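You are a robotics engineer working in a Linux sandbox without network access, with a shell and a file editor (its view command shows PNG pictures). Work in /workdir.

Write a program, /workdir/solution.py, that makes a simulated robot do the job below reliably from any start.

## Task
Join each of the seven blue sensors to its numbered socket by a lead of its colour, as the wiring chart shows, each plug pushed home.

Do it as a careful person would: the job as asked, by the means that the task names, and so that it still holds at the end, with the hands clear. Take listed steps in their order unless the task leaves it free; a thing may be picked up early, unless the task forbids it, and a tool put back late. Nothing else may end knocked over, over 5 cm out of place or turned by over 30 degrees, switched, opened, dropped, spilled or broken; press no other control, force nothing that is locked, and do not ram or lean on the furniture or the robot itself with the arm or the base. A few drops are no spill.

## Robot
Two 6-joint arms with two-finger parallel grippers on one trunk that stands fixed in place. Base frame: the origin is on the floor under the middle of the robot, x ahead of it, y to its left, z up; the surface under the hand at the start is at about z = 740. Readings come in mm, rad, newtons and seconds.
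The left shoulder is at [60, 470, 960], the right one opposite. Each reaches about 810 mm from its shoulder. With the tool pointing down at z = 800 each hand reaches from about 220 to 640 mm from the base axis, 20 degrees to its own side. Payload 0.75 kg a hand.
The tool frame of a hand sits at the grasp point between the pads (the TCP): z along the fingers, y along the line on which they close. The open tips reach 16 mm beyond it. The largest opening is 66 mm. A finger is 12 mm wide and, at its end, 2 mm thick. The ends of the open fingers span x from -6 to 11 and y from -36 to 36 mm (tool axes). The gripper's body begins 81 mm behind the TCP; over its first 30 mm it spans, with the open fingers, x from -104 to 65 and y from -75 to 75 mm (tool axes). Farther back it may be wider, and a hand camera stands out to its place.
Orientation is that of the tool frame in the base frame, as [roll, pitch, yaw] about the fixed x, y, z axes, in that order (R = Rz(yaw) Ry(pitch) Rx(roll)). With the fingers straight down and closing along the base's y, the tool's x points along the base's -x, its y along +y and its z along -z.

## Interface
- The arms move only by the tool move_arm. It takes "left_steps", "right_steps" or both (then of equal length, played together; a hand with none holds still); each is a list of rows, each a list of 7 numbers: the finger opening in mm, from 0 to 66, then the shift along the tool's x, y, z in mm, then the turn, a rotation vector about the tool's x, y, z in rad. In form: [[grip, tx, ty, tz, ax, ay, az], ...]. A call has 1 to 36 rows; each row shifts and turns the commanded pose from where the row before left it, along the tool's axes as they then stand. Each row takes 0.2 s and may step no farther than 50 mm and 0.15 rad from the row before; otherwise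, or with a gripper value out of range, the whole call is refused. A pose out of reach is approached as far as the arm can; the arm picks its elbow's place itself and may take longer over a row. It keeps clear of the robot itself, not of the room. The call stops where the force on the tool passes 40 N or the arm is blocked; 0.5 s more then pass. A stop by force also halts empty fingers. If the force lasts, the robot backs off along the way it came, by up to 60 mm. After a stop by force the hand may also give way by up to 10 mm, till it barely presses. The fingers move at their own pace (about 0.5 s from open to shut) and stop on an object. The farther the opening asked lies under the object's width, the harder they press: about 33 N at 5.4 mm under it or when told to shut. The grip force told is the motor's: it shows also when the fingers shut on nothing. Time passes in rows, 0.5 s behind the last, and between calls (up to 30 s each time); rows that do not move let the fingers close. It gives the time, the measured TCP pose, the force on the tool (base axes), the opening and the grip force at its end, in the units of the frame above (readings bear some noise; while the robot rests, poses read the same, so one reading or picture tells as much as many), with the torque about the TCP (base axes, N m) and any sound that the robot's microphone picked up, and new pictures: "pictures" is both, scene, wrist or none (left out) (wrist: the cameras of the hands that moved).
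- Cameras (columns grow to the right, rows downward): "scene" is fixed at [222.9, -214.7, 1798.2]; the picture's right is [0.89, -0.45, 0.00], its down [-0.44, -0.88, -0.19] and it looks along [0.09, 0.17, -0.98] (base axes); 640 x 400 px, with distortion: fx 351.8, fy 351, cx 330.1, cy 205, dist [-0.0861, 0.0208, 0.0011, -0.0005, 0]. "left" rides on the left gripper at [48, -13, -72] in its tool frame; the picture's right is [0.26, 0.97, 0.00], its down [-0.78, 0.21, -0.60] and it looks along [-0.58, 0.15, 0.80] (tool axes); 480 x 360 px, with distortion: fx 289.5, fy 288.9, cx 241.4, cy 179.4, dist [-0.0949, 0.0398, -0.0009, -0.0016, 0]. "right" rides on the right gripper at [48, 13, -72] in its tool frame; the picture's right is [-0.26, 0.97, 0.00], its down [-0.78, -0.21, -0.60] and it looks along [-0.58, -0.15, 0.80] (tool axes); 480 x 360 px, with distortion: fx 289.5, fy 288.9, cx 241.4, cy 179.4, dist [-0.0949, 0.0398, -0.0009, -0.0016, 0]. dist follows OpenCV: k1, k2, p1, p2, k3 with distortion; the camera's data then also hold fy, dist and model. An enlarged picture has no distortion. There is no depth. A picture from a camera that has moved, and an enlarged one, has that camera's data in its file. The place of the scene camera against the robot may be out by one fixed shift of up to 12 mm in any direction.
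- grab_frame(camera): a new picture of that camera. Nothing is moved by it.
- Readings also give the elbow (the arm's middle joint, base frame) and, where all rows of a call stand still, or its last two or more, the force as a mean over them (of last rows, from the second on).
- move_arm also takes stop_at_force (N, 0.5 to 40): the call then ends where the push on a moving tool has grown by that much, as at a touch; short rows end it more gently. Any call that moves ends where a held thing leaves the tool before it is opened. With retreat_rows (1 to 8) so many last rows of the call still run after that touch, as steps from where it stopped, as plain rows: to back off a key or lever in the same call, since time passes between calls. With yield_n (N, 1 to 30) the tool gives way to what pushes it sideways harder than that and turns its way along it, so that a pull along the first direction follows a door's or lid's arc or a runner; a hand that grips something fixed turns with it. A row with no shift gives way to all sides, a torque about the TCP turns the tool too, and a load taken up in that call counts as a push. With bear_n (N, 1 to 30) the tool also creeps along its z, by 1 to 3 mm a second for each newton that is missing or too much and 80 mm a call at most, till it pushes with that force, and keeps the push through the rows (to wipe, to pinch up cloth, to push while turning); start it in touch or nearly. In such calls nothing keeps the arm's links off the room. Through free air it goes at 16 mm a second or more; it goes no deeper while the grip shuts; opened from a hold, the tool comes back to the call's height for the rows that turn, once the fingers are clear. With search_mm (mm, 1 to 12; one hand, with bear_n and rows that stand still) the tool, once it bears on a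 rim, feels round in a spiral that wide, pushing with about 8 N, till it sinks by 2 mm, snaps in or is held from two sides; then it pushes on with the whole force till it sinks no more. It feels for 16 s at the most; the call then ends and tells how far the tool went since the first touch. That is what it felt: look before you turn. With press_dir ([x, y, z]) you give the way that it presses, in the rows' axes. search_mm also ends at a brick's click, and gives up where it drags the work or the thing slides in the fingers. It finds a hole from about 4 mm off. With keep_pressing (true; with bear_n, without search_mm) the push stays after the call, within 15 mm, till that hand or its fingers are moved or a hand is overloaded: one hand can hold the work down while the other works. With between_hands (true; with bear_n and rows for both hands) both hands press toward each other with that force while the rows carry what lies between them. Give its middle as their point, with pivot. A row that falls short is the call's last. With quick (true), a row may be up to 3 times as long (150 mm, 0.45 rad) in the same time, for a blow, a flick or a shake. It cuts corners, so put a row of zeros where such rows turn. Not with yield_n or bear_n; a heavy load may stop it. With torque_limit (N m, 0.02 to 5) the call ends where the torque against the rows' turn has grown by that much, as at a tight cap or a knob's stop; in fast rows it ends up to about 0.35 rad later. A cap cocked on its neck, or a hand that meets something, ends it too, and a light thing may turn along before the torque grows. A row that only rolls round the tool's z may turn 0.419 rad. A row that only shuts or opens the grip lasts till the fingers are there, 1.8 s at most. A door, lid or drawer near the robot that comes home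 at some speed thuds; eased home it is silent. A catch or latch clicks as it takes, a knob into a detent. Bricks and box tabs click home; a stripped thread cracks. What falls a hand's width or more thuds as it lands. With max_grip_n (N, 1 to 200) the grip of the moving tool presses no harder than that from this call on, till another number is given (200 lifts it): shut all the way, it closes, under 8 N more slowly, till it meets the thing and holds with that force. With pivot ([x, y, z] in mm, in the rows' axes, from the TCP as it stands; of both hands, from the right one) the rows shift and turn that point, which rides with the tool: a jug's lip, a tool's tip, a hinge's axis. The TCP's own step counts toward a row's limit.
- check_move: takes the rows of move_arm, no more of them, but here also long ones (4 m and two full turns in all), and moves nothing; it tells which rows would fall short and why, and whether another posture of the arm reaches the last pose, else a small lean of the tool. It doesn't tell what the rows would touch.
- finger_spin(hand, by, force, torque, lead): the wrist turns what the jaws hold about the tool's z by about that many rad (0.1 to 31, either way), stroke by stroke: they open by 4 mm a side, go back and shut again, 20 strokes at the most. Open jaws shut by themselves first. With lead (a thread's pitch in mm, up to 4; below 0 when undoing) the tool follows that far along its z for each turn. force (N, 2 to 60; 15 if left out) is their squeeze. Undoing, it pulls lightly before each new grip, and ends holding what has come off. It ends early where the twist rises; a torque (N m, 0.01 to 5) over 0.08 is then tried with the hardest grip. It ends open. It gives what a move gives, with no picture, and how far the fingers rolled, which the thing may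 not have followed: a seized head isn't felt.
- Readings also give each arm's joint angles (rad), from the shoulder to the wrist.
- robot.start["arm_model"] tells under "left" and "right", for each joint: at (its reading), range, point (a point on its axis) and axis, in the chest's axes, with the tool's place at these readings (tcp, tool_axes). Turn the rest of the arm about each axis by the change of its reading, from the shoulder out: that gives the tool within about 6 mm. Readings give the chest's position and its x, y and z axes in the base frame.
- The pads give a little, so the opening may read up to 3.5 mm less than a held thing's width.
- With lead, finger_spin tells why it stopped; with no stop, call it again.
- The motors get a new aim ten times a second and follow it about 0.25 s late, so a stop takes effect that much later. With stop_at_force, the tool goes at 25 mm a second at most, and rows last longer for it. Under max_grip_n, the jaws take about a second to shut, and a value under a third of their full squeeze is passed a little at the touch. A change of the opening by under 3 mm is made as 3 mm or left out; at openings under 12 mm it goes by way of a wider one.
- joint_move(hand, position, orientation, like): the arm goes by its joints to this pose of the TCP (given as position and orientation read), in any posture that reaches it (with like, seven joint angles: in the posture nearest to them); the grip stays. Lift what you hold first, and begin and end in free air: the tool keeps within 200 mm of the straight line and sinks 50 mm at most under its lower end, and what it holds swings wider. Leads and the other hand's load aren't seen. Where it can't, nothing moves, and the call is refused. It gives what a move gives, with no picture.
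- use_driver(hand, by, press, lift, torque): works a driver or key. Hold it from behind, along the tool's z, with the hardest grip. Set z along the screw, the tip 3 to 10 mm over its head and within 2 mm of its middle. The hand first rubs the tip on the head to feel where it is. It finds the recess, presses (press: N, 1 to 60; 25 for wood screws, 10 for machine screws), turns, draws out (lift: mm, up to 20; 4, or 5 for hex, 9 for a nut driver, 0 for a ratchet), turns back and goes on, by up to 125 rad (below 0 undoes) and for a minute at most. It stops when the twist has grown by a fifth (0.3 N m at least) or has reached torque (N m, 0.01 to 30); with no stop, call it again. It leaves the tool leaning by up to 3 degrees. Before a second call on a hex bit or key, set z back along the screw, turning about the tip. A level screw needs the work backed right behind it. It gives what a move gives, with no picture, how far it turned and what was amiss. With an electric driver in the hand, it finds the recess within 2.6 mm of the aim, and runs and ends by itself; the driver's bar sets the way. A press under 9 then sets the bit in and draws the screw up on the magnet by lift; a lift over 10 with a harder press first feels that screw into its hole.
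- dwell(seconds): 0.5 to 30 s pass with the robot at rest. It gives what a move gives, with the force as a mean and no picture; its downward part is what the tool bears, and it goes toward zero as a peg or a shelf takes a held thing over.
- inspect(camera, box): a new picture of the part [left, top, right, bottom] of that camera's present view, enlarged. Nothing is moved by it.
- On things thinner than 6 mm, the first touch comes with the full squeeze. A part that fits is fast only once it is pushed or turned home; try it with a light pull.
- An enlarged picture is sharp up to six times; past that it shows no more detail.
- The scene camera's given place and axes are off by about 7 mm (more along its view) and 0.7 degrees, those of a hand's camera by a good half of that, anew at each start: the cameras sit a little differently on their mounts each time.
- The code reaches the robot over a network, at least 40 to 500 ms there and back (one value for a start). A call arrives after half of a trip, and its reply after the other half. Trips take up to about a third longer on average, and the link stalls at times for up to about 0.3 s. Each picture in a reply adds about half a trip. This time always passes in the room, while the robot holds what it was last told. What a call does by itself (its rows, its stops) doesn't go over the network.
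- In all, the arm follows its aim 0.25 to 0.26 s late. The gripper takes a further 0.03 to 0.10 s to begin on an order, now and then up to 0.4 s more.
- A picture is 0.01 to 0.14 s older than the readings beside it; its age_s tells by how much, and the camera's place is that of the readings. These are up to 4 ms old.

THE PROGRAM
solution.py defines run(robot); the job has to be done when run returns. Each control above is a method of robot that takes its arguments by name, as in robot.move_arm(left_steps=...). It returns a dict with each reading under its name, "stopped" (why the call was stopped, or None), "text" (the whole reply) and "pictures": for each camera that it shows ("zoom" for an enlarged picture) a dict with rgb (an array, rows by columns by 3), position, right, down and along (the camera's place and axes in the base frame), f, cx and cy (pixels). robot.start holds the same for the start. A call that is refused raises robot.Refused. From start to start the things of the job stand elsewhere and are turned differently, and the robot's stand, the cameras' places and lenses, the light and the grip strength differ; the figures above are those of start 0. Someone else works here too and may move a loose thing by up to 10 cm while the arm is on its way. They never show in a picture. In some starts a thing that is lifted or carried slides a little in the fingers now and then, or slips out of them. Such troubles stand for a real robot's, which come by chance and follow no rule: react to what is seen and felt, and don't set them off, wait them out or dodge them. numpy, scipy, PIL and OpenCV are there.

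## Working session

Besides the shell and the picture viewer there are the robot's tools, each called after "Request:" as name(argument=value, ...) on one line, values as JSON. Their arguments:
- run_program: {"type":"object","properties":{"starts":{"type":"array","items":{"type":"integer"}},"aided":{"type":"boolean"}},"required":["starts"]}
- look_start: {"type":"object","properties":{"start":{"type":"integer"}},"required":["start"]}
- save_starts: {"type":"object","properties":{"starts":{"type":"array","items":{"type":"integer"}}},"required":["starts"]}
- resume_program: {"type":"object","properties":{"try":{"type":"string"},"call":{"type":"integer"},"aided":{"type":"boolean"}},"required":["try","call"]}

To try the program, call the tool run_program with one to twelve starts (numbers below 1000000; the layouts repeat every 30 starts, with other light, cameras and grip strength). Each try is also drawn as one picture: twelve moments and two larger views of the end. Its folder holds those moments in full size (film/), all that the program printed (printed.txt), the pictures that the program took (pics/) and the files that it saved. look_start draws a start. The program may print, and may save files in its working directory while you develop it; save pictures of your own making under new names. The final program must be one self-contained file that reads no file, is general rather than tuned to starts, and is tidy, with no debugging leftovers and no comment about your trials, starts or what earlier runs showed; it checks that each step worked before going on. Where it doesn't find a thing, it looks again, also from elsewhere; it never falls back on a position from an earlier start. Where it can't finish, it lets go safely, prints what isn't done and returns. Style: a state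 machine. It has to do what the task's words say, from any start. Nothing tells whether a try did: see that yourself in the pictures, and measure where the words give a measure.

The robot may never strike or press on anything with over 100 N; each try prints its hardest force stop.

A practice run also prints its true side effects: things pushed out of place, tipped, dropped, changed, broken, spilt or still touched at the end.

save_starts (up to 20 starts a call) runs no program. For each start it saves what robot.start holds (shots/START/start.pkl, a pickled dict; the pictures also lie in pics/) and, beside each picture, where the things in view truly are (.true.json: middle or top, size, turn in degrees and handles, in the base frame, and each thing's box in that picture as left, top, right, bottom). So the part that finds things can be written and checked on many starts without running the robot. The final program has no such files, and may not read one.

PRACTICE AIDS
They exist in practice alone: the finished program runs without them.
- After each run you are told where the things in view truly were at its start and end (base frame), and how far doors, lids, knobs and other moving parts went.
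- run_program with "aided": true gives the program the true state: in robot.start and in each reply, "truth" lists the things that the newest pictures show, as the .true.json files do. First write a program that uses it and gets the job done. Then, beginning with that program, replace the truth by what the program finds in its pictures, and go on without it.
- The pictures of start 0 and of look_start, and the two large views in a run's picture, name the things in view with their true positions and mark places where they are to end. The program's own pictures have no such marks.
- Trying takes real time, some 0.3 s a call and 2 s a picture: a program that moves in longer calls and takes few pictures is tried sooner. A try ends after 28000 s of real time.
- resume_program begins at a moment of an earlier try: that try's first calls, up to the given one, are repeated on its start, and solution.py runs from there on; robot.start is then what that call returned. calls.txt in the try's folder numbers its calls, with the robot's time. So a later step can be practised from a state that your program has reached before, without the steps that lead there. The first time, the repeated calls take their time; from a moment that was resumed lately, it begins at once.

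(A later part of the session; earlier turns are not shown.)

```bash
cd /workdir; cat src/i_hole.py; cat src/g_rig.py
```

```text
# ---------------------------------------------------------------- plugging and unplugging

TIP_BIAS = 1.7  # a held plug's tip lies this much farther from the hand than its outline suggests
DETENT, SEATED = 7.0, 11.0  # how deep the tip goes till it meets the catch, and till it is home


def upright(held, tip, azimuth):
    """The tool pose, facing an azimuth, that stands a held plug on its tip at a place."""
    R = leaning(azimuth, np.arccos(-held.axis[2]), -np.sign(held.axis[0]))
    R = onto(R @ held.axis, UP) @ R
    return tip - R @ held.tip, R


class HoleWork:
    """The work of one hand at one hole of the panel, coming from an azimuth. The escort gives the other
    hand's goal for each distance by which the plug is short of the hole."""

    def __init__(self, rig, arm, hole, azimuth, escort):
        self.rig, self.arm, self.hole, self.azimuth, self.escort = rig, arm, hole, azimuth, escort
        self.place, self.ahead = rig.panel.holes[hole], heading(azimuth)
        self.touching = None  # the told pose at which the plug's tip is level with the hole's rim
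        self.middle = None  # where the hole's middle was felt, from where it was seen

    def aim(self):
        """Looks where the hole lies for the arm as it now stands."""
        if view := self.rig.sight(self.arm):
            p, R = self.arm.camera
            self.place = p + R @ ((self.rig.panel.holes[self.hole] - view.p) @ view.R)

    def miss(self, along=0.0):
        """How far a point of the held plug is from where it would be with the tip at the hole."""
        return self.arm.held.carried(self.arm.pose).at(along) - along * UP - self.place + TIP_BIAS * self.ahead

    @property
    def depth(self):
        return -self.miss()[2]

    def over(self, height, back):
        return upright(self.arm.held, self.place + height * UP - back * self.ahead, self.azimuth)

    def hover(self, height, back=0.0, speed=100):
        self.rig.go({self.arm: self.over(height, back), **self.escort(back)}, speed)

    def check_held(self):
        """Makes sure that the plug lies so in the fingers that it can be pushed home. For the push
        the wrist is aimed lower than it goes, so it needs room over the desk."""
        rig, arm = self.rig, self.arm
        rig.measure_held(arm)
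        held = arm.held
        free, angle = ([11, 0, 16] - held.tip) @ held.axis, np.arccos(-held.axis[2]) / DEGREE
        if held.score < 0.3 or free < SEATED + 0.5 or not 38 < angle < 76 or held.axis[0] > 0:
            raise Setback("the plug has shifted in the fingers")
        home = rig.reach(arm, self.over(-SEATED, 0))
        middles, radii = arm.balls(home)
        log("  room", round(rig.clearance(arm, home)), round((box_distance(middles, *DESK) - radii).min()))  #D
        if rig.clearance(arm, home) < -4 or (box_distance(middles, *DESK) - radii).min() < 17:
            raise Setback("the plug has turned so in the fingers that the hand has no room")

    def run_up(self, back):
        """As much of a low run-up to the hole as there is room for."""
        while back > 20:
            q = self.arm.joints(self.over(14, back))
            if q is not None and self.rig.clearance(self.arm, q) > 4:
                break
            back -= 10
        return back

    def insert(self):
        """Pecks lightly at the hole with the held plug till it enters, and then pushes it home. Each
        touch may shift the plug in the fingers, so it is measured anew for each peck. Finished leads
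        lean over the sensors: coming in low pushes them aside, and backing off low frees the hand."""
        rig, arm = self.rig, self.arm
        spots = lattice(np.zeros(3), np.eye(3)[:2], (3.5, 3.5), (0.25, 0.25))
        near = np.linalg.norm(spots[:, None] - spots, axis=2) < 1.2
        chances = 1 / (1 + (spots ** 2).sum(1) / 2) ** 2.5
        hindered = self.hole >= 7
        run_ups = itertools.cycle((130, 70, 100, 35) if hindered else (70, 35, 100))
        for attempt in range(12):
            back = self.run_up(next(run_ups)) if hindered else 15
            if attempt:
                self.hover(32, 15)
                self.hover(40, min(back, 70))
            if hindered or not attempt:
                self.hover(130, back)
            arm.held.score = min(0.8 * arm.held.score, 0.5)
            self.check_held()
            if hindered:
                log("  sweep", back)  #D
                self.hover(14, back)
                self.hover(11, -5, 60)
            target = spots[(near @ chances).argmax()]
            landed = self.peck(target)
            log("  peck", self.hole, target, landed)  #D
            hindered = landed[2] > 1 or np.linalg.norm((landed - target)[:2]) > 2.5 or attempt % 4 == 3
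            if landed[2] < 2.5 and np.hypot(*landed[:2]) < 3.5:
                if not self.enters():
                    chances *= 1 - 0.6 * (np.linalg.norm((spots - landed)[:, :2], axis=1) < 1.2)
                elif self.push_home():
                    log("SEATED", self.hole, arm.hand, arm.held.colour, self.miss() @ rot(2, self.azimuth))  #D
                    return
                else:
                    hindered = True
                self.pull_out()
            snap(rig, arm, "fail")  #D
        raise Setback("the plug doesn't go home")

    def peck(self, target):
        """Tries the way down in the air first, and then lets the tip down on a spot near the hole.
        Returns where it has landed."""
        rig, arm = self.rig, self.arm
        self.hover(22)
        self.aim()
        self.hover(12, TIP_BIAS, 50)
        told = moved(arm.told, -4 * UP)
        rig.peck(arm, told)
        self.aim()
        self.check_held()
        told, rig.heard = moved(told, target - self.miss() - 3.5 * UP), ""
        rig.peck(arm, told)
        landed = self.miss()
        self.touching, self.middle = moved(told, (3.5 - landed[2]) * UP), (target + landed) / 2
        return landed

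    def bear(self, force, advance):
        """Pushes the plug with a force, expecting it to go so much deeper, and keeps the grip over the
        hole's middle, lest the plug jam. The elbow is left out of that: it sticks in so small a move."""
        arm = self.arm
        self.rig.press(arm, moved(self.touching, -min(self.depth + advance, 10.5) * UP), -force * UP)
        drift, tilt = (self.miss(31.0) - self.middle)[:2], np.cross(arm.held.carried(arm.pose).axis, UP)
        J, weights = jacobian(arm.hand, arm.q) * [1, 1, 0, 1, 1, 1], np.array([1, 1, 1, 25, 25, 8])
        change = np.linalg.lstsq(J * weights[:, None], np.r_[-drift, 0, tilt] * weights, rcond=None)[0]
        self.touching = nudged(self.touching, 0.8 * J @ change)
        log("    push", force, round(self.depth, 1), drift, np.degrees(arm.held.carried(arm.pose).axis[:2]), self.rig.heard)  #D

    def enters(self):
        for force, least in ((5, 1.6), (10, 4.2)):
            self.bear(force, 2.0)
            if self.depth < least:
                return False
        return True

    def push_home(self):
        """Pushes harder and harder till the plug snaps in. One that sticks is gripped anew."""
        for attempt in range(2):
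            for force in (5, 10, 14, 17, 20, 23)[0 if attempt else 2:]:
                self.bear(force, 0.8)
                if "snap" in self.rig.heard:
                    self.bear(min(force + 2, 20), 0.0)
                    break
            self.rig.press(self.arm, moved(self.touching, -self.depth * UP), 2 * UP)
            if "snap" in self.rig.heard:
                return True
            snap(self.rig, self.arm, "fail")  #D
            self.grip_standing(self.arm.held.colour, min(self.depth, DETENT))
        return False

    def standing(self, colour, depth):
        """A plug that stands in the hole, and the tool pose that grips it."""
        plug = Plug(colour, self.place - depth * UP - TIP_BIAS * self.ahead, UP)
        return plug, BY_PLUG.pose(plug, self.ahead, 57 * DEGREE, 5.0)

    def grip_standing(self, colour, depth):
        rig, arm = self.rig, self.arm
        plug, pose = self.standing(colour, depth)
        rig.set_fingers(arm, 22)
        rig.go({arm: moved(pose, 6 * UP)}, 50)
        rig.go({arm: pose}, 50)
        rig.settle(arm, pose, (1.0, 1.2), tries=4)
        rig.shut_on(arm, BY_PLUG, plug, gently=True)
        sinking = np.linalg.solve(jacobian(arm.hand, arm.q), np.r_[-5 * UP, 0, 0, 0])
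        self.touching = moved(forward(arm.hand, arm.led(arm.q, sinking)), depth * UP)
        self.middle = self.miss(31.0)

    def pull_out(self):
        """Pulls harder and harder till the plug is out: a plain lift would cant it in the hole."""
        pops = self.rig.pops
        for force in (-8, -14, -20, -26, -32):
            if self.depth > 1.6:
                self.bear(force, -2.0)
        self.rig.pops = pops
        if self.depth > 1.6:
            raise Setback("the plug doesn't come out")

    def unplug(self, colour):
        """Takes a seated plug out of the hole. Returns False if there is none."""
        rig, arm = self.rig, self.arm
        pose = self.standing(colour, SEATED)[1]
        arm.opening = 8.0
        rig.travel(arm, moved(pose, 70 * UP - 120 * pose[1][:, 2]))
        rig.go({arm: moved(pose, -45 * pose[1][:, 2])}, 100)
        self.aim()
        try:
            self.grip_standing(colour, SEATED)
        except Setback:
            if arm.adrift:
                raise
            rig.let_go(arm, 110)
            return False
        self.pull_out()
        self.hover(100, 0, 60)
        rig.measure_held(arm)
        return True


# ---------------------------------------------------------------- moving and looking

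class Setback(Exception):
    """A step did not work out."""


class Rig:
    """Both arms and the cameras, with what is known of the things that the arms must keep off."""

    READY = np.array([0.45, -0.17, 1.65, 0.0, 1.68, 0.0])

    def __init__(self, robot):
        self.robot, self.calibration = robot, Calibration()
        self.arms = [Arm(robot.start, hand, self.calibration) for hand in HANDS]
        self.scene = View(robot.start["pictures"]["scene"])
        self.panel = self.chart = None
        self.heard, self.pops = "", 0
        for arm in self.arms:
            behind, outward = np.r_[2.3, self.READY[1:]], np.r_[-1.0, self.READY[1:]]
            arm.parking = outward if self.hides(arm, behind) > self.hides(arm, outward) + 0.1 else behind

    def hides(self, arm, q):
        """The share of the bench that an arm in a posture would hide from the scene camera."""
        middles, radii = arm.balls(q)
        rays = unit(lattice(BENCH_MIDDLE, np.eye(3)[:2], (280, 500), (40, 40)) - self.scene.p)
        ways = middles - self.scene.p
        near = np.linalg.norm(np.cross(ways[:, None], rays), axis=2) < radii[:, None] + 20
        return (near & (ways @ rays.T > 0)).any(0).mean()

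    def other(self, arm):
        return self.arms[1 - self.arms.index(arm)]

    def call(self, control, **arguments):
        reply = getattr(self.robot, control)(**arguments)
        for arm in self.arms:
            arm.take(reply)
        sound = " ".join(line for line in reply["text"].splitlines() if line.startswith("heard"))
        self.heard += sound
        self.pops += "pop" in sound
        return reply

    def play(self, aims, **options):
        """Takes each arm through its list of aims, given as joint angles or as told poses."""
        rows, told = {arm: [] for arm in aims}, {arm: arm.told for arm in aims}
        for step in zip(*aims.values()):
            poses = {arm: aim if isinstance(aim, tuple) else forward(arm.hand, aim) for arm, aim in zip(aims, step)}
            sizes = [np.linalg.norm(pose_change(told[arm], pose).reshape(2, 3), axis=1) for arm, pose in poses.items()]
            for left in range(1 + int((np.array(sizes) / [48, 0.145]).max()), 0, -1):
                for arm, pose in poses.items():
                    p, R = told[arm]
                    shift, turning = pose_change(told[arm], pose).reshape(2, 3) @ R / left
                    shift, turning = shift.round(1), turning.round(3)  # the steps that the robot takes
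                    rows[arm].append([arm.opening, *shift.tolist(), *turning.tolist()])
                    told[arm] = p + R @ shift, R @ turn(turning)
        for k in range(0, max(map(len, rows.values())), 36):
            steps = {arm.hand + "_steps": rows[arm][k:k + 36] for arm in rows}
            reply = self.call("move_arm", **steps, **options)
            if reply["stopped"] or "out of reach" in reply["text"]:
                for arm in aims:
                    arm.told, arm.adrift = arm.reading, True
                raise Setback(f"the arm was stopped ({reply['stopped'] or 'out of reach'})")
        for arm in aims:
            arm.told = told[arm]
        self.check_grips()

    def check_grips(self):
        for arm in self.arms:
            if arm.grip and not arm.holds:
                raise Setback(f"the {arm.hand} hand doesn't hold the lead")

    def reach(self, arm, goal):
        """Joint angles for a goal that is given as a pose or as joint angles."""
        q = arm.joints(goal) if isinstance(goal, tuple) else goal
        if q is None:
            raise Setback(f"the {arm.hand} arm can't reach there")
        return q

    def go(self, goals, speed=150.0, smooth=False):
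        """Moves arms straight to their goals, together; smoothly, for a hanging lead's sake."""
        ends = {arm: self.reach(arm, goal) for arm, goal in goals.items()}
        seconds = max(max(np.linalg.norm(forward(arm.hand, q)[0] - arm.reading[0]) / speed,
                          abs(q - arm.q).max() * 300 / speed) for arm, q in ends.items())
        count = int(np.clip(seconds / 0.2, 21, 36)) if smooth else 1 + int(seconds / 0.2)
        shares = np.arange(1, count + 1) / count
        if smooth:
            shares -= np.sin(2 * np.pi * shares) / (2 * np.pi)
        aims = {}
        for arm, q in ends.items():
            way = arm.way(arm.q, q, shares[:-1]) + [q]
            aims[arm] = [arm.led(b, b - a) for a, b in zip([arm.q] + way, way)]
        self.play(aims)

    def clearance(self, arm, q):
        """How far the arm stays from the bench, the desk, the panel, the chart and the other arm."""
        middles, radii = arm.balls(q)
        others, their_radii = self.other(arm).balls(self.other(arm).q)
        gaps = [middles[:, 2] - TABLE, box_distance(middles, *DESK),
                (np.linalg.norm(middles[:, None] - others, axis=2) - their_radii).min(1)]
        gaps += [thing.distance(middles) for thing in (self.panel, self.chart) if thing]
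        return (np.min(gaps, axis=0) - radii).min()

    def travel(self, arm, goal):
        """Moves an empty hand to a goal, by a way that keeps clear of things."""
        end = self.reach(arm, goal)
        if arm.parked:
            self.swing(arm, self.READY)
        a, b = arm.reading[0], forward(arm.hand, end)[0]
        wanted = min(self.clearance(arm, arm.q) - 3, self.clearance(arm, end) - 3, 25)
        best = None
        for level, aside in ((0, 0), (950, 0), (1050, 0), (1050, 120), (1150, 120), (1100, 240)):
            stops = [arm.q, end]
            if level:
                shift = np.array([0, -arm.side * aside, 0])
                stops[1:1] = [arm.placed(np.r_[p[:2], max(p[2], level)] + shift, q) for q, p in ((arm.q, a), (end, b))]
            room = min(self.clearance(arm, q) for pair in zip(stops, stops[1:])
                       for q in arm.way(*pair, np.linspace(0, 1, 9)))
            if best is None or room > best[0]:
                best = room, stops
            if room >= wanted:
                break
        for q in best[1][1:]:
            if abs(q - arm.q).max() > 0.03 or q is end:
                self.go({arm: q})

    def swing(self, arm, q):
        """A joint move through free air, after which the told pose is known exactly."""
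        p, R = forward(arm.hand, q)
        reply = self.call("joint_move", hand=arm.hand, position=p.tolist(), like=np.insert(q, 2, 0).tolist(),
                          orientation=Rotation.from_matrix(R).as_euler("xyz").tolist())
        arm.adrift = bool(reply["stopped"])
        arm.told = arm.reading if arm.adrift else (p, R)
        if arm.adrift:
            raise Setback(f"the arm was stopped ({reply['stopped']})")

    def look_at(self, arm, point, azimuth, lean, distance):
        """Brings a point into the half of the hand camera's picture that the fingers leave free."""
        R = leaning(arm.side * azimuth * DEGREE, lean * DEGREE)
        place = point - R @ (unit(arm.mount[1] @ [0, -0.36, 1]) * distance + arm.mount[0])
        for _ in range(30):
            q = arm.joints((place, R))
            if q is not None and q[2] > 0.5:
                break
            place = place + 10 * unit((shoulder(arm.hand) + [200, 0, 0] - place) * [1, 1, 0])
        arm.opening = 8.0
        self.travel(arm, (place, R))

    def park(self, arm):
        """Takes an arm out of the way of the other one and of the scene camera."""
        if not arm.parked:
            self.travel(arm, self.READY)
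            self.swing(arm, arm.parking)

    def creep(self, arm, pose):
        """A short move that also learns how far each joint has to be led."""
        goal = self.reach(arm, pose)
        way = goal - arm.q
        self.play({arm: [arm.led(goal, way)]})
        arm.learn_lead(goal, way)

    def settle(self, arm, pose, within, point=(0, 0, 0), tries=8):
        """Creeps up to a pose, till a point of the tool is within these distances (level, height)."""
        for _ in range(tries):
            p, R = arm.pose
            miss = p + R @ point - pose[0] - pose[1] @ point
            if np.hypot(*miss[:2]) < within[0] and abs(miss[2]) < within[1]:
                return
            self.creep(arm, pose)

    def peck(self, arm, told):
        """Lifts the tool and lets it down to a told pose, always by the same way, so that the
        joints' friction holds it back alike each time."""
        across = unit(np.cross(UP, told[0] - shoulder(arm.hand)))
        way = np.array([(4, 34), (9, 35), (8, 28), (5, 22), (2.5, 16), (0, 10), (0, 5), (0, 0)]) @ [across, UP]
        raised = inverse(arm.hand, *told) - [0, 0.045, 0, 0, 0, 0]
        self.play({arm: [raised] + [moved(told, shift) for shift in way]})

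    def press(self, arm, told, force):
        """Aims beyond a told pose by as much as makes the tool push with this force."""
        J = jacobian(arm.hand, arm.q)
        aim = nudged(told, J @ (J[:3].T @ force / arm.STIFFNESS))
        self.play({arm: [aim, aim]})

    def set_fingers(self, arm, opening, grip=None, force=200):
        arm.opening, arm.grip = float(opening), grip
        self.play({arm: [arm.told]}, max_grip_n=force)

    def shut_on(self, arm, grip, plug, gently=False):
        """Grips a lead; gently and with the joints eased, where the fingers may brush something fixed."""
        if gently:
            self.play({arm: [arm.led(arm.q, 0)]})
            self.set_fingers(arm, 0, force=7)
        arm.held = Plug(plug.colour, plug.tip, plug.axis).seen_from(arm.pose)
        self.set_fingers(arm, 0, grip)
        log("shut", arm.hand, arm.gap, arm.held.tip, arm.held.axis)  #D

    def let_go(self, arm, back):
        arm.held = None
        self.set_fingers(arm, 28)
        p, R = arm.reading
        self.go({arm: arm.placed(p - back * R[:, 2])}, 100)

    def picture(self, arm=None, corner=None, zoom=1.0):
        """A picture from an arm's camera or the scene camera, or the part from a corner on, enlarged."""
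        lens, name = (arm.lens, arm.hand) if arm else (self.scene, "scene")
        if zoom < 1.1:
            view = View(self.robot.grab_frame(camera=name)["pictures"][name])
        else:
            size = lens.size / zoom
            corner = np.clip(corner, 0, lens.size - size)
            box = np.round(np.r_[corner, corner + size]).astype(int).tolist()
            view = View(self.robot.inspect(camera=name, box=box)["pictures"]["zoom"])
        if arm:
            R = view.R @ arm.mount[1].T
            arm.q = arm.merged(arm.q, (view.p - R @ arm.mount[0], R))
        view.p, view.R = arm.camera if arm else (self.scene.p, self.scene.R)
        return view

    def close_up(self, arm, point, radius):
        """A picture of all that lies within a radius of a point."""
        lens, pose = (arm.lens, arm.camera) if arm else (self.scene, (self.scene.p, self.scene.R))
        pixels = lens.project(point + radius * np.vstack([pose[1].T[:2], -pose[1].T[:2]]), pose)
        zoom = min((lens.size / np.ptp(pixels, axis=0)).min(), 6.0)
        return self.picture(arm, (pixels.min(0) + pixels.max(0) - lens.size / zoom) / 2, zoom)

    def cover(self, points, zoom):
        """Enlarged scene pictures that together show all these points."""
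        views, size = [], self.scene.size / zoom
        pixels = self.scene.project(points)
        pixels = pixels[self.scene.inside(pixels, 3)]
        while len(pixels):
            first = pixels[pixels[:, 0].argmin()]
            corners = np.clip(first - 3 - np.outer(np.linspace(0, 1, 9), [0, size[1] - 6]), 0, self.scene.size - size)
            shown = (abs(pixels - corners[:, None] - size / 2) <= size / 2 - 2).all(2)
            k = shown.sum(1).argmax()
            views.append(self.picture(None, corners[k], zoom))
            pixels = pixels[~shown[k]]
        return views

    def free_half(self, arm):
        """Two enlarged pictures that show what lies beyond a hand's fingers, with these painted out."""
        views = [self.picture(arm, (share * arm.lens.size[0], 0), 2.0) for share in (0, 0.5)]
        for view in views:
            tips = view.project(arm.pose[0] + 16 * arm.pose[1][:, 2])
            wedge = tips + [[-60, -50], [60, -50], [600, 170], [-600, 170]]
            view.rgb = cv2.fillConvexPoly(view.rgb.copy(), wedge.astype(np.int32), arm.light.tolist())
        return views

    def sight(self, arm, enough=45):
        """Corrects the calibration by an arm's picture of the panel. Returns the picture with the
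        camera's pose as the picture itself tells it, or None if it doesn't show the panel."""
        view = self.picture(arm)
        J, spread = self.calibration.spread(arm.hand, arm.q, arm.mount)
        fit = PanelFit(view, self.panel, spread + np.diag(np.r_[[1.5] * 3, [0.006] * 3] ** 2))
        d, _, count = fit.best()
        log("sight", arm.hand, count, d * DEG)  #D
        keepsight(view, d, count >= enough, arm)  #D
        if count < enough:
            return None
        held = arm.held and arm.held.carried(arm.pose).seen_from(arm.camera)
        self.calibration.learn(J, spread, *fit_pose(view, spread, *fit.edges(d, 2), 0.6, d)[:2])
        arm.held = held and held.carried(arm.camera).seen_from(arm.pose)
        view.p, view.R = nudged((view.p, view.R), d)
        return view

    def find_plug(self, arm, guess, reaches, swing, lying=False, held=False):
        """Looks for a plug near a guess with an arm's camera. The reaches are sideways, along the plug
        and toward the camera. Returns None if it isn't there."""
        middle = guess.at(31.0)
        view = self.close_up(arm, guess.at(24.0), max(reaches[0] + 20, reaches[1] + 32))
        distance = np.linalg.norm(middle - view.p)
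        front = UP if lying else unit(np.cross(guess.axis, np.cross(view.p - middle, guess.axis)))
        side = unit(np.cross(front, guess.axis))
        middles = lattice(middle, (side, guess.axis, front if lying else unit(view.p - middle)), reaches,
                          (1.5, 2.0, 0.08 * distance))
        axes = unit(lattice(guess.axis, (side, front), (0.1, swing) if held else (swing, 0), (0.12, 0.2)))
        spread = np.diag([16.0, 16.0, 4.0]) if lying else 0.06 * distance
        best = None
        for exposure in (1.0, 1.5, 0.7):
            finder = PlugFinder(view, exposure * arm.light, view.f[0] / distance)
            for rough in finder.best(guess.colour, middles, axes, 3, held):
                if best and best.score > 0.55:
                    break
                plug = fit_plug(view, rough, rough, spread, 0.25)
                plug.score *= finder.scores(plug.colour, plug.tip[None], plug.axis[None], held)[0]
                log("   cand", exposure, round(rough.score, 2), round(plug.score, 2), plug.at(31.0) - middle, plug.axis)  #D
                standing = not (lying or held) and plug.tip[2] < SENSOR_TOP + 50  # in the panel, not hanging
                if plug.score > (best.score if best else 0.2) and not standing:
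                    best = plug
            if best and best.score > 0.55:
                break
        if best and lying:  # its shadow can make a dark plug look larger, and so nearer
            sight = best.at(31.0) - view.p
            best.tip -= sight / sight[2] * max(best.at(31.0)[2] - PLUG_LEVEL - 2 - 25 * abs(best.axis[2]), 0)
        keep(view, guess, best, arm.light)  #D
        return best

    def measure_held(self, arm):
        """Looks how the plug sits in the fingers. A poor view doesn't overrule a better one."""
        if arm.grip is not BY_PLUG:
            return
        for reaches, swing in (((3, 8, 6), 0.3), ((3, 16, 12), 0.9)):
            known = arm.held.carried(arm.pose)
            if plug := self.find_plug(arm, known, reaches, swing, held=True):
                change = max(np.linalg.norm(plug.at(along) - known.at(along)) for along in (0.0, 40.0))
                if plug.score >= max(min(known.score, 0.65), min(0.2 + 0.1 * change, 0.55)):
                    arm.held = plug.seen_from(arm.pose)
            log("held", arm.hand, arm.gap, arm.held.tip, arm.held.axis, plug and round(plug.score, 2) or 0)  #D
            if arm.held.score > 0.45:
                break
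```

```bash
cd /workdir; cat src/j_job.py
```

```text
# ---------------------------------------------------------------- the job

class Job:
    """A state machine: each state is a method that returns the name of the next one.

    For each lead the main hand gets one plug and the helping hand the cable by the other plug. The
    main hand plugs in at the sensor, takes the other plug over and plugs it into the socket."""

    def __init__(self, robot):
        self.rig = Rig(robot)
        self.wiring, self.done = None, []
        self.sensor = self.main = self.helper = self.keeper = self.pick = None
        self.half_done = False  # the sensor's plug is in, the socket's is not
        self.setbacks, self.tried = [], []

    def run(self, state="find_panel"):
        while state:
            checkpoint(self, state)  #D
            try:
                state = getattr(self, state)()
            except (Setback, self.rig.robot.Refused, np.linalg.LinAlgError, cv2.error) as trouble:
                print(f"{state}: {trouble}")
                setback(self, trouble)  #D
                self.setbacks.append(state)
                state = "recover" if len(self.setbacks) < 14 and self.setbacks.count("choose_lead") < 3 else "give_up"

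    # ---- getting to know the place

    def find_panel(self):
        rig = self.rig
        for arm in rig.arms:
            rig.swing(arm, rig.READY)
            rig.swing(arm, arm.parking)
        if panel := spot_panel(rig.picture()):
            panel, pose, count = fit_panel(rig.close_up(None, panel.world([0, 0, SOCKET_TOP]), 190), panel)
            log("panel", panel.p, panel.yaw, count)  #D
            if count > 200:
                rig.panel, (rig.scene.p, rig.scene.R) = panel, pose
                return "calibrate"
        for arm in rig.arms:
            rig.look_at(arm, BENCH_MIDDLE, 15, 0, 450)
            rig.panel = spot_panel(rig.picture(arm))
            rig.park(arm)
            if rig.panel:
                return "calibrate"
        raise Setback("the panel isn't seen")

    def calibrate(self):
        rig = self.rig
        bench = rig.panel.world(lattice(np.array([0, 0, TABLE]), np.eye(3)[:2], (200, 280), (10, 10)))
        bench = bench[rig.panel.distance(bench) > 60]
        for arm in rig.arms:
            lights = []
            for outlook in ((15, 0, 400), (45, 10, 270), (90, 25, 250), (40, 40, 200), (-15, 30, 220)):
                rig.look_at(arm, rig.panel.world([0, 0, 785]), *outlook)
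                if view := rig.sight(arm, 120):
                    pixels = view.project(bench)
                    lights.append(sample(view.rgb, pixels[view.inside(pixels) & (pixels[:, 1] < view.c[1])]))
            rig.park(arm)
            if len(lights) < 3:
                raise Setback(f"the {arm.hand} camera doesn't make out the panel")
            arm.light = np.median(np.vstack(lights), axis=0)
        return "read_chart"

    def read_chart(self):
        """What the scene camera doesn't show of the chart and the labels, the hands' cameras do."""
        rig, panel, reader = self.rig, self.rig.panel, Reader()
        rig.chart = spot_chart(rig.picture(), panel)
        if rig.chart:
            table = rig.chart.world(lattice(np.array([0, 120]), np.eye(2), (200, 118), (10, 10)))
            reader.add_chart(rig.chart, rig.cover(table, 3.0))
        labels = panel.world(HOLES[:, None] + lattice(np.array([-22, 0, 0]), np.eye(3)[:2], (9, 22), (9, 5)))
        reader.add_labels(panel, rig.cover(labels.reshape(-1, 3), 6.0))
        for arm in rig.arms:
            if not reader.wiring():
                self.read_with(arm, reader)
        self.wiring = reader.wiring()
        if not self.wiring:
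            raise Setback("the chart can't be read")
        log("wiring", "".join(f"{self.wiring[k][0][0]}{self.wiring[k][1] + 1}" for k in range(7)))  #D
        self.setbacks.clear()
        return "choose_lead"

    def read_with(self, arm, reader):
        rig, panel = self.rig, self.rig.panel
        azimuth = 15 + 10 * (len(self.setbacks) % 3)
        for x in (-50, 25):
            rig.look_at(arm, panel.world([x, 0, 785]), azimuth - 10, 10, 330)
            if rig.sight(arm):
                reader.add_labels(panel, rig.free_half(arm))
        for height in (130, 60, 200):
            point = (rig.chart or Chart(*panel.world([170, 0, 0])[:2], panel.yaw)).world([0, height])
            rig.look_at(arm, point, azimuth, 40, 600)
            if chart := spot_chart(rig.picture(arm), panel):
                rig.chart = rig.chart or chart
                reader.add_chart(chart, rig.free_half(arm))
        rig.park(arm)

    # ---- choosing the next lead

    def hole_azimuth(self, arm, hole):
        """The cost of pushing a plug into a hole with an arm, and the best direction to come from."""
        held, costs = Plug("", [27, 0, 27], [-0.82, 0, -0.57]), []
        choices = (0, 10, 20, -10, 28) if hole < 7 else (85, 75, 65, 58)
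        for choice in choices:
            azimuth = arm.side * choice * DEGREE
            poses = [upright(held, self.rig.panel.holes[hole] + UP * z, azimuth) for z in (-12, 60)]
            cost = max(awkwardness(arm.joints(pose)) for pose in poses)
            costs.append((cost + 0.002 * (choice - choices[0]) ** 2, azimuth))
        return min(costs)

    def effort(self, arm, sensor):
        return self.hole_azimuth(arm, 7 + sensor)[0] + self.hole_azimuth(arm, self.wiring[sensor][1])[0]

    def next_sensors(self, done):
        """The sensors that may come next, with their arms and costs. A hand comes at a sensor over its
        empty neighbours, so the row is filled from within outward."""
        left, right = self.rig.arms
        if done:
            return [(arm, k, 0.0) for arm, k in ((left, min(done) - 1), (right, max(done) + 1)) if 0 <= k < 7]
        costs = [[self.effort(arm, k) for k in range(7)] for arm in (left, right)]
        return [(arm, k, sum(costs[0][:k]) + sum(costs[1][k + 1:]) + costs[a][k])
                for a, arm in enumerate((left, right)) for k in range(7)]

    def surveys(self):
        """Plans of the bench: from the scene camera, and then part by part from the hands' cameras."""
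        rig, y = self.rig, self.rig.panel.p[1]
        low, high = np.array([170, y - 540]), np.array([750, y + 540])
        area = lattice(np.r_[(low + high) / 2, PLUG_LEVEL], np.eye(3)[:2], (high - low) / 2 - 15, (15, 15))
        yield Survey(rig.cover(area, 3.0), low, high)
        for arm in rig.arms:
            for x, lean in ((290, -10), (390, 0), (490, 5), (590, 10)):
                rig.look_at(arm, np.array([x, y - arm.side * 260, TABLE]), 0, lean, 430)
                yield Survey(rig.free_half(arm), low, high)
            rig.park(arm)

    def options(self, survey):
        """Ways to go on, each with its cost, main hand, sensor and pick. A lead that is lifted from
        under another drags that along, which is worst near the bench's front edge; so the cost looks
        ahead for an order that avoids this."""
        rig, done = self.rig, frozenset(self.done)

        def in_view(plug):
            sight = np.linspace(plug.at(25.0), survey.p, 60)
            return min(rig.panel.distance(sight).min(), rig.chart.distance(sight).min()) > 3

        leads = frozenset(survey.leads([plug for plug in survey.plugs if in_view(plug)]))

        @functools.cache
        def drag(lead, other):
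            return survey.drag(lead, other) * (3 if course(*other)[:, 0].mean() < self.row[0] - 60 else 1)

        def tangle(lead, sensor, done, leads):
            return sum(drag(lead, other) for other in leads) + ahead(done | {sensor}, leads - {lead})

        @functools.cache
        def ahead(done, leads):
            return min((tangle(lead, k, done, leads) for _, k, _ in self.next_sensors(done) for lead in leads
                        if lead[0].colour == self.wiring[k][0]), default=0)

        sensors = self.next_sensors(done)
        for lead, arm, grip in itertools.product(leads, rig.arms, (BY_PLUG, BY_CABLE)):
            fitting = [option for option in sensors if self.wiring[option[1]][0] == lead[0].colour]
            for plug in lead if fitting else ():
                if not (pick := best_pick(rig, survey, plug, arm, grip)):
                    continue
                pick.cost += 60 * max(0.75 - plug.score, 0) + 40 * rig.panel.covers(plug.at(grip.place))
                pick.cost += sum(5 if old.grip is grip else 2 for old in self.tried
                                 if np.linalg.norm(old.plug.tip - plug.tip) < 20)
                if any(drag(lead, other) for other in leads):
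                    pick.entangled = arm.side * (course(*lead)[:, 1].mean() - self.row[1]) < 0
                    pick.cost += 4 * (not pick.entangled)
                for main, sensor, effort in fitting:
                    swap = (arm is main) != (grip is BY_PLUG)
                    yield pick.cost + effort + 3 * swap + tangle(lead, sensor, done, leads), main, sensor, pick
        log("leads", *[f"{l[0].colour[0]}{len(l)}" + "".join(f"<{t[0].colour[0]}{drag(l, t)}" for t in leads if drag(l, t)) for l in leads])  #D

    def choose_lead(self):
        rig = self.rig
        for arm in rig.arms:
            rig.park(arm)
        if len(self.done) == 7:
            if rig.pops:
                print("Not done for sure: a plug was heard to come out again")
            return None
        best = None
        for survey in self.surveys():
            found = min(self.options(survey), key=lambda option: option[0], default=None)
            if found and np.isfinite(found[0]) and (not best or found[3].cost < best[3].cost - 3):
                best = found
            keepsurvey(survey, best or (np.inf,))  #D
            if best and best[3].cost < 16 and best[3].plug.score > 0.7:
                break
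        if not best:
            raise Setback("no lead of the next colour is within reach")
        _, self.main, self.sensor, self.pick = best
        self.helper = rig.other(self.main)
        k = self.pick  #D
        log("CHOSE", self.sensor, self.main.hand, round(best[0], 1), round(k.cost, 1), "E" * int(k.entangled), k.arm.hand, k.grip.place, k.plug.colour, k.plug.tip, np.degrees([k.angle, k.skew, k.tilt]), round(k.opening), round(k.finger_room(rig.panel)))  #D
        return "pick_up"

    # ---- getting a lead into both hands

    def pick_up(self):
        rig, pick, arm = self.rig, self.pick, self.pick.arm
        rig.park(rig.other(arm))
        self.tried.append(pick)
        arm.opening = 44.0
        rig.travel(arm, pick.pose(LOOK_HEIGHT))
        plug = rig.find_plug(arm, pick.plug, (16, 16, 0), 0.25, lying=True)
        if plug is None:
            raise Setback("the plug isn't where it lay")
        pick.plug, arm.opening = plug, pick.opening
        if pick.finger_room(rig.panel) < -2:
            raise Setback("the plug lies too near the panel for this grip")
        for height in (20, 7):
            rig.go({arm: pick.pose(height)}, 100)
            rig.settle(arm, pick.pose(height), (1.2, 1.0), tries=5)
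        rig.go({arm: pick.pose()}, 60)
        log("down", arm.pose[0] - pick.pose()[0])  #D
        rig.shut_on(arm, pick.grip, pick.gripped(), gently=True)
        rig.go({arm: arm.placed(arm.reading[0] + 70 * UP)}, 100)
        rig.measure_held(arm)
        self.keeper = arm
        return "draw_out" if pick.entangled else "hang_lead"

    def draw_out(self):
        """Draws a lead low over the bench, away from the panel and the front edge, so that what it
        drags along ends on the open bench."""
        arm = self.keeper
        x, y = arm.reading[0][0], self.row[1] - arm.side * 360
        behind = np.clip(x, self.row[0] + 70, 560)
        self.rig.go({arm: arm.placed([(x + behind) / 2, y, 900])}, 80)
        self.rig.go({arm: arm.placed([behind, y, 950])}, 80)
        return "hang_lead"

    @property
    def row(self):
        """The middle of the row of sockets."""
        return self.rig.panel.holes[3]

    @property
    def front(self):
        """The x of the place in front of the panel where leads pass from hand to hand."""
        return np.clip(280, self.row[0] - 105, self.row[0] - 80)

    def offer(self, arm):
        """The posture in which an arm lets its lead hang free. The cable leaves the fingers the way
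        that it will later run, which keeps the lead from getting twisted."""
        if arm.grip is BY_CABLE:
            x, R = -45, leaning(arm.side * 90 * DEGREE, 95 * DEGREE, -1) @ rot(2, arm.side * 70 * DEGREE)
        else:
            x, R = 50, leaning(arm.side * 60 * DEGREE, 55 * DEGREE) @ rot(2, -arm.side * 90 * DEGREE)
        postures = (arm.joints((np.array([self.front + x - back, 0, 1270]), R)) for back in range(0, 160, 10))
        return self.rig.reach(arm, next((q for q in postures if q is not None and q[2] > 0.45), None))

    def hang_lead(self):
        """The keeping hand lifts the lead till it hangs free, and takes it round the finished leads
        to the front of the panel. The other hand lets go of it."""
        rig, keeper, other = self.rig, self.keeper, self.rig.other(self.keeper)
        offer = self.offer(keeper)
        if other.grip:
            rig.go({arm: arm.placed([self.front, -arm.side * 140, 1060]) for arm in rig.arms}, 100)
            low = upright(other.held, np.array([self.front, -other.side * 30, 900]), other.side * 90 * DEGREE)
            rig.go({keeper: offer, other: low}, 100)
            overview(rig)  #D
            rig.let_go(other, 120)
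        else:
            x, y, z = keeper.reading[0]
            if z < 1000:
                rig.go({keeper: keeper.placed([np.clip(x, 300, 560), y, 1040], offer)}, 120)
                rig.go({keeper: keeper.placed([np.clip(x, 300, 560), y, 1270], offer)}, 40, smooth=True)
                if self.pick.entangled: dump("t", rig.picture())  #D
                if self.done and x > self.row[0] - 40 and abs(y - self.row[1]) > 170:
                    beside = self.row[1] + np.clip(y - self.row[1], -260, 260)
                    rig.go({keeper: keeper.placed([max(self.front + 20, 300), beside, 1270], offer)}, 70, smooth=True)
            rig.go({keeper: offer}, 70, smooth=True)
        return "take_hanging"

    def watch(self, arm, guess, reaches):
        """The pose of a hanging plug, when it has stopped swinging."""
        before, misses = None, 0
        for _ in range(14):
            plug = self.rig.find_plug(arm, guess, np.add(reaches, 10 * misses), 0.4 + 0.1 * misses)
            if plug:  #D
                log("watch", now(), plug.at(31.0), plug.axis, round(plug.score, 2), plug.at(31.0) - self.rig.other(arm).pose[0])  #D
            if plug and before and np.linalg.norm(plug.at(31.0) - before.at(31.0)) < 3:
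                return plug
            misses += plug is None
            if misses > 4:
                break
            self.rig.call("dwell", seconds=4.0 if before else 0.5)
            self.rig.check_grips()
            before = plug
        raise Setback("the hanging plug isn't seen at rest")

    def take(self, arm, grip, guess, azimuths, angle, reaches):
        """Takes a plug that hangs near a guess, once it hangs still; by choice from the first azimuth."""
        rig, angle = self.rig, angle * DEGREE

        def outlook(azimuth, share):
            toward = heading(arm.side * azimuth * DEGREE)
            gripping = grip.pose(Plug(guess.colour, guess.tip, UP), toward, angle, 5.0)
            sight = gripping[1] @ unit([-0.36, 0.08 * -arm.side, 1]) * (140 + share * 1.6 * reaches[0])
            pose = guess.at(25.0) - sight - gripping[1] @ arm.mount[0], gripping[1]
            strain = awkwardness(arm.joints(pose)) + awkwardness(arm.joints(gripping))
            return 0.2 * strain + abs(azimuth - azimuths[0]) / 15 + 2 * (1 - share), toward, pose

        _, toward, pose = min(itertools.starmap(outlook, itertools.product(azimuths, (1, 0.6))),
                              key=lambda option: option[0])
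        log("take", round(_, 1), toward)  #D
        arm.opening = 44.0
        rig.travel(arm, pose)
        plug = self.watch(arm, guess, reaches)
        pose = grip.pose(plug, toward, angle, 5.0)
        rig.go({arm: moved(pose, -45 * pose[1][:, 2])}, 100)
        plug = self.watch(arm, plug, (10, 8, 15))
        pose = grip.pose(plug, toward, angle, 5.0)
        rig.go({arm: pose}, 80)
        rig.settle(arm, pose, (1.5, 1.5), tries=4)
        rig.shut_on(arm, grip, plug)
        rig.measure_held(arm)

    def take_hanging(self):
        keeper, arm = self.keeper, self.rig.other(self.keeper)
        top = keeper.held.carried(keeper.pose)
        guess = Plug(top.colour, np.r_[top.at(keeper.grip.place + 50)[:2], keeper.pose[0][2] - CABLE_LENGTH], UP)
        if arm is self.main:
            self.take(arm, BY_PLUG, guess, (35, 20, 50, 5, 65), 57, (55, 35, 50))
        else:
            self.take(arm, BY_CABLE, guess, (90, 75, 105, 60), 80, (55, 35, 50))
        if (keeper is self.main) == (keeper.grip is BY_PLUG):
            return "plug_sensor"
        self.keeper = arm
        return "hang_lead"

    # ---- plugging in

    def work_at(self, hole, escort=lambda back: {}):
        return HoleWork(self.rig, self.main, hole, self.hole_azimuth(self.main, hole)[1], escort)

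    def holding(self, place):
        """The pose in which the helping hand holds the lead by its cable at a place."""
        poses = [(np.array(place, float), leaning(self.helper.side * a * DEGREE, 80 * DEGREE, -1)) for a in (90, 80, 70)]
        return min(poses, key=lambda pose: awkwardness(self.helper.joints(pose)))

    def plug_sensor(self):
        """The helping hand keeps the cable ahead of the other one's fingers. Coming from above, it
        keeps the cable nearly taut at first: a slack loop could catch on the other gripper's body."""
        rig, main, helper = self.rig, self.main, self.helper

        def near(x, y, z):
            return rig.panel.holes[7 + self.sensor] + [x, main.side * y, z]

        work = self.work_at(7 + self.sensor, lambda back: {helper: self.holding(near(-140, 150 - 0.4 * back, 180))})
        first = near(-180, 145, 430) if helper is self.keeper else near(-210, 120, 330)
        for ours, facing, theirs in ((near(-190, -50, 180), main.side * 60 * DEGREE, first),
                                     (near(-25, -120, 180), work.azimuth, near(-140, 100, 240))):
            rig.go({main: upright(main.held, ours, facing), helper: self.holding(theirs)}, 100)
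        overview(rig)  #D
        work.insert()
        self.half_done = True
        rig.let_go(main, 110)
        rig.go({main: main.placed(main.reading[0] + [-30, -main.side * 50, 100])}, 100)
        return "hand_over"

    @property
    def passing_place(self):
        """Where the cable's free end is held for the main hand while the other end is in the sensor."""
        top = self.rig.panel.holes[7 + self.sensor] + 44 * UP
        y = -self.main.side * np.clip(-self.main.side * top[1], -60, 150)
        return np.array([top[0] - 200, y, top[2] + np.sqrt(max(265 ** 2 - 200 ** 2 - (y - top[1]) ** 2, 130 ** 2))])

    def hand_over(self):
        rig, main, helper, place = self.rig, self.main, self.helper, self.passing_place
        waiting = place - 35 * UP - 130 * heading(main.side * 35 * DEGREE)
        rig.travel(main, (waiting, leaning(main.side * 20 * DEGREE, 55 * DEGREE)))
        rig.go({helper: self.holding(place)}, 100)
        self.take(main, BY_PLUG, helper.held.carried(helper.pose), (20, 35, 50), 55, (14, 12, 15))
        return "plug_socket"

    def hand_back(self):
        """The helping hand takes the cable again, so that the main hand can take the plug anew."""
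        rig, main, helper = self.rig, self.main, self.helper
        rig.go({main: upright(main.held, self.passing_place - BY_CABLE.place * UP, main.side * 20 * DEGREE)}, 100)
        main.held.score = 0.3
        rig.measure_held(main)
        plug = main.held.carried(main.pose)
        pose = BY_CABLE.pose(plug, self.holding(self.passing_place)[1][:, 2], 80 * DEGREE, 3.0)
        helper.opening = 28.0
        rig.travel(helper, moved(pose, -110 * pose[1][:, 2]))
        rig.go({helper: pose}, 60)
        rig.settle(helper, pose, (1.5, 1.5), tries=4)
        rig.shut_on(helper, BY_CABLE, plug)
        rig.let_go(main, 110)
        return "hand_over"

    def plug_socket(self):
        rig, main = self.rig, self.main
        if self.helper.grip:
            rig.let_go(self.helper, 120)
        rig.park(self.helper)
        self.work_at(self.wiring[self.sensor][1]).insert()
        self.done.append(self.sensor)
        self.half_done, self.setbacks, self.tried = False, [], []
        rig.let_go(main, 110)
        rig.go({main: main.placed(main.reading[0] + [-20, 0, 100])}, 100)
        overview(rig)  #D
        return "choose_lead"

    # ---- setbacks

    def recover(self):
        """Goes on from what the hands hold now. A step is tried twice before the lead is begun anew."""
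        rig = self.rig
        failed = next((state for state in reversed(self.setbacks) if state != "recover"), None)
        for arm in rig.arms:
            if arm.grip and not arm.holds and (arm.gap < 1 or rig.other(arm).holds or arm.pose[0][2] < 860):
                rig.let_go(arm, 40)
            if arm.pose[0][2] < 880:
                if self.setbacks[-1] == "recover":  # caught under a lead: try another way out
                    rig.go({arm: arm.placed(arm.reading[0] + 50 * heading(2.4 * len(self.setbacks)))}, 40)
                rig.go({arm: arm.placed(np.r_[arm.reading[0][:2], 940])}, 60)
            if arm.adrift:
                rig.swing(arm, arm.q)
        if not self.wiring:
            return failed
        holders = [arm for arm in (self.helper, self.main) if arm and arm.grip]
        again = self.setbacks.count(failed) % 2 and all(arm.holds for arm in holders)
        if self.half_done:
            if holders and all(arm.holds for arm in holders) and self.setbacks.count(failed) < 4:
                if not self.main.grip:
                    return "hand_over"
                return "hand_back" if failed == "plug_socket" and not self.helper.grip else "plug_socket"
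            for arm in holders:
                rig.let_go(arm, 120)
            return "unplug"
        if not holders:
            return "choose_lead"
        self.keeper = holders[0]
        return "hang_lead" if again or len(holders) == 2 else "lay_down"

    def unplug(self):
        """Takes a lead whose other end has got away by the plug that is in the sensor."""
        rig, main = self.rig, self.main
        rig.park(self.helper)
        if self.work_at(7 + self.sensor).unplug(self.wiring[self.sensor][0]):
            self.half_done, self.keeper = False, main
            return "hang_lead"
        self.half_done = False
        return "choose_lead"

    def lay_down(self):
        """Lays the lead out on the bench: where it lay, or else beside the panel."""
        rig, arm = self.rig, self.keeper
        arm.grip = None
        if arm is self.pick.arm:
            (place, R), behind = self.pick.pose(), 130 * self.pick.gripped().axis
        else:
            place = np.array([min(self.row[0] + 140, 540), self.row[1] - arm.side * 300, TABLE + 15])
            R, behind = leaning(arm.side * 20 * DEGREE, 0), np.array([-150, 0, 0])
        q = rig.reach(arm, (place + 15 * UP, R))
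        for height, share, wrist in ((500, 1, None), (330, 1, None), (200, 0.3, q), (70, 0, q), (15, 0, q)):
            rig.go({arm: arm.placed(place + share * behind + height * UP, wrist)}, 70)
        rig.let_go(arm, 90)
        return "choose_lead"

    def give_up(self):
        rig = self.rig
        for arm in rig.arms:
            with contextlib.suppress(Setback, rig.robot.Refused):
                if arm.grip and not self.half_done and not rig.other(arm).grip:
                    self.keeper = arm
                    self.lay_down()
                elif arm.grip:
                    rig.let_go(arm, 120)
                rig.park(arm)
        print("Not done: the leads of the sensors", [k + 1 for k in range(7) if k not in self.done], "from the left")


def run(robot):
    Job(robot).run()
```

```bash
cd /workdir; awk '/== plug_sensor t1340/,/== recover t1566/' runs/066_start253/log.txt | cut -c1-220 | head -120
```

```text
== plug_sensor t1340#778
   cand 1.0 0.66 0.47 [-0.21 0.07 0.47] [0.01 -0.00 1.00]
   cand 1.5 0.68 0.48 [-0.21 0.07 0.47] [0.01 -0.00 1.00]
   cand 0.7 0.4 0.26 [-0.21 0.07 0.47] [0.01 -0.00 1.00]
   p139
held right 13.2 [29.0 -0.08 22.4] [-0.85 0.00 -0.53] 0.48
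  room 42 259
  sweep 130
sight right 75 [0.03 0.09 -0.84 0.24 -0.17 0.12]
sight right 85 [0.10 0.34 -0.97 0.32 -0.27 0.13]
   cand 1.0 0.61 0.45 [0.22 0.36 -0.02] [0.02 0.01 1.00]
   cand 1.5 0.59 0.43 [0.22 0.36 -0.02] [0.02 0.01 1.00]
   cand 0.7 0.45 0.33 [0.22 0.36 -0.02] [0.02 0.01 1.00]
   p140
held right 13.2 [29.0 -0.13 22.4] [-0.85 0.00 -0.53] 0.45
  room 43 259
  peck 13 [0.00 0.00 0.00] [-0.73 4.7 -0.87]
   cand 1.0 0.54 0.38 [-0.00 0.23 0.52] [0.01 0.01 1.00]
   cand 1.5 0.6 0.44 [-0.02 0.18 0.53] [0.01 0.01 1.00]
   cand 1.5 0.11 0.14 [-0.47 -2.6 -2.0] [-0.05 -0.24 0.97]
   cand 0.7 0.24 0.16 [-0.00 0.23 0.52] [0.01 0.01 1.00]
   p142
held right 13.2 [29.0 -0.02 22.4] [-0.85 -0.00 -0.53] 0.44
   cand 1.0 0.6 0.42 [0.10 0.38 0.28] [0.01 0.01 1.00]
   cand 1.0 0.14 0.4 [0.42 1.21 -0.14] [0.01 0.01 1.00]
   cand 1.0 0.1 0.27 [0.33 1.19 0.76] [0.01 0.02 1.00]
   cand 1.5 0.62 0.45 [0.10 0.38 0.28] [0.01 0.01 1.00]
   cand 1.5 0.17 0.42 [0.42 1.21 -0.14] [0.01 0.01 1.00]
   cand 1.5 0.1 0.29 [0.33 1.19 0.76] [0.01 0.02 1.00]
   cand 0.7 0.31 0.22 [0.10 0.38 0.28] [0.01 0.01 1.00]
   cand 0.7 0.1 0.17 [1.6 4.0 -1.5] [0.07 0.17 0.98]
   p143
held right 13.2 [29.0 -0.08 22.6] [-0.85 -0.00 -0.52] 0.45
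  room 43 259
  sweep 70
sight right 78 [0.01 0.26 -0.88 0.28 -0.11 0.07]
sight right 81 [0.02 -0.09 -0.37 0.24 -0.22 0.10]
   cand 1.0 0.59 0.41 [0.03 -0.13 0.12] [0.01 0.00 1.00]
   cand 1.0 0.15 0.19 [0.72 1.6 -2.6] [-0.02 -0.13 0.99]
   cand 1.5 0.6 0.37 [0.03 -0.11 0.12] [0.01 0.00 1.00]
   cand 0.7 0.56 0.41 [0.04 -0.10 0.12] [0.01 0.00 1.00]
   p144
held right 13.2 [28.9 -0.10 22.5] [-0.85 -0.00 -0.52] 0.41
  room 42 259
  peck 13 [0.00 0.00 0.00] [0.58 1.8 3.0]
   cand 1.0 0.58 0.42 [-0.22 0.18 0.32] [0.01 0.00 1.00]
   cand 1.5 0.62 0.44 [-0.23 0.17 0.32] [0.01 0.00 1.00]
   cand 1.5 0.18 0.44 [-0.16 0.32 0.27] [0.01 0.01 1.00]
   cand 0.7 0.36 0.23 [-0.24 0.15 0.32] [0.01 0.00 1.00]
   cand 0.7 0.11 0.02 [0.45 1.35 -5.9] [0.03 0.28 0.96]
   p146
held right 13.2 [29.0 -0.03 22.3] [-0.85 -0.00 -0.53] 0.44
   cand 1.0 0.56 0.4 [0.01 0.37 0.30] [0.01 0.01 1.00]
   cand 1.0 0.34 0.35 [1.38 3.7 -1.28] [0.06 0.14 0.99]
   cand 1.5 0.62 0.45 [0.07 0.51 0.26] [0.01 0.01 1.00]
   cand 1.5 0.21 0.44 [0.06 0.51 0.34] [0.01 0.01 1.00]
   cand 0.7 0.23 0.16 [0.01 0.37 0.30] [0.01 0.01 1.00]
   cand 0.7 0.18 0.16 [1.38 3.7 -1.28] [0.06 0.14 0.99]
   p147
held right 13.2 [29.0 -0.08 22.5] [-0.85 -0.00 -0.52] 0.45
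  room 42 259
  sweep 100
sight right 80 [-0.11 0.09 -0.57 0.19 -0.17 0.06]
sight right 82 [-0.11 -0.06 -0.28 0.07 -0.12 0.04]
   cand 1.0 0.62 0.42 [0.08 -0.03 0.05] [-0.00 0.01 1.00]
   cand 1.5 0.61 0.41 [0.08 -0.03 0.05] [-0.00 0.01 1.00]
   cand 0.7 0.47 0.33 [0.08 -0.03 0.05] [-0.00 0.01 1.00]
   p148
held right 13.2 [29.0 -0.09 22.5] [-0.85 -0.00 -0.52] 0.42
  room 42 259
  peck 13 [0.00 0.00 0.00] [0.27 2.1 2.8]
   cand 1.0 0.54 0.39 [-0.23 -0.31 0.49] [0.00 0.00 1.00]
   cand 1.5 0.61 0.45 [-0.23 -0.31 0.49] [0.00 0.00 1.00]
   cand 0.7 0.24 0.17 [-0.23 -0.31 0.49] [0.00 0.00 1.00]
   p150
held right 13.2 [29.0 -0.04 22.3] [-0.85 -0.00 -0.53] 0.45
   cand 1.0 0.57 0.41 [0.04 0.39 0.13] [0.01 0.01 1.00]
   cand 1.0 0.17 0.42 [0.02 0.34 0.19] [0.01 0.00 1.00]
   cand 1.5 0.62 0.46 [0.01 0.33 0.15] [0.01 0.01 1.00]
   cand 1.5 0.17 0.45 [0.03 0.37 0.14] [0.01 0.01 1.00]
   cand 0.7 0.3 0.2 [0.02 0.33 0.15] [0.01 0.01 1.00]
   cand 0.7 0.1 0.16 [0.99 1.6 -0.58] [0.05 0.07 1.00]
   p151
held right 13.2 [28.9 -0.08 22.5] [-0.85 -0.00 -0.52] 0.46
  room 42 259
  sweep 35
sight right 79 [-0.04 -0.00 -0.12 0.08 -0.06 0.04]
sight right 84 [0.06 0.05 -0.20 0.15 -0.16 0.06]
   cand 1.0 0.6 0.4 [0.23 0.01 0.14] [0.00 0.01 1.00]
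   cand 1.5 0.61 0.41 [0.23 -0.00 0.14] [0.00 0.01 1.00]
   cand 1.5 0.15 0.41 [0.26 0.08 0.12] [0.00 0.01 1.00]
   cand 0.7 0.51 0.35 [0.23 0.01 0.14] [0.00 0.01 1.00]
   p152
held right 13.2 [28.9 -0.09 22.5] [-0.85 -0.00 -0.52] 0.41
  room 42 259
  peck 13 [0.00 0.00 0.00] [0.45 1.6 3.1]
   cand 1.0 0.69 0.49 [-0.20 -0.25 0.25] [0.01 0.00 1.00]
   cand 1.5 0.69 0.5 [-0.21 -0.29 0.27] [0.01 0.00 1.00]
   cand 0.7 0.51 0.33 [-0.20 -0.25 0.25] [0.01 0.00 1.00]
   p154
held right 13.2 [29.0 -0.04 22.2] [-0.85 -0.00 -0.53] 0.5
  room 42 259
  sweep 130
sight right 81 [-0.12 0.00 -0.48 0.14 -0.10 0.06]
sight right 89 [-0.02 -0.08 -0.39 0.21 -0.19 0.09]
   cand 1.0 0.58 0.4 [0.18 0.29 0.01] [0.01 0.01 1.00]
   cand 1.5 0.57 0.37 [0.18 0.29 0.01] [0.01 0.01 1.00]
   cand 0.7 0.55 0.4 [0.19 0.31 0.01] [0.01 0.01 1.00]
   p155
held right 13.2 [29.0 -0.05 22.2] [-0.85 -0.00 -0.53] 0.4
  room 42 259
  peck 13 [0.00 0.00 0.00] [1.40 2.0 3.0]
   cand 1.0 0.58 0.39 [0.03 0.36 0.29] [0.01 0.01 1.00]
   cand 1.5 0.6 0.41 [0.03 0.36 0.29] [0.01 0.01 1.00]
   cand 0.7 0.38 0.24 [0.03 0.36 0.29] [0.01 0.01 1.00]
   p157
held right 13.2 [29.0 -0.04 22.3] [-0.85 -0.01 -0.53] 0.41
   cand 1.0 0.59 0.41 [0.10 0.29 0.26] [0.01 0.01 1.00]
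   cand 1.0 0.19 0.39 [0.18 0.54 0.30] [0.01 0.02 1.00]
   cand 1.5 0.6 0.43 [0.10 0.29 0.25] [0.01 0.01 1.00]
```

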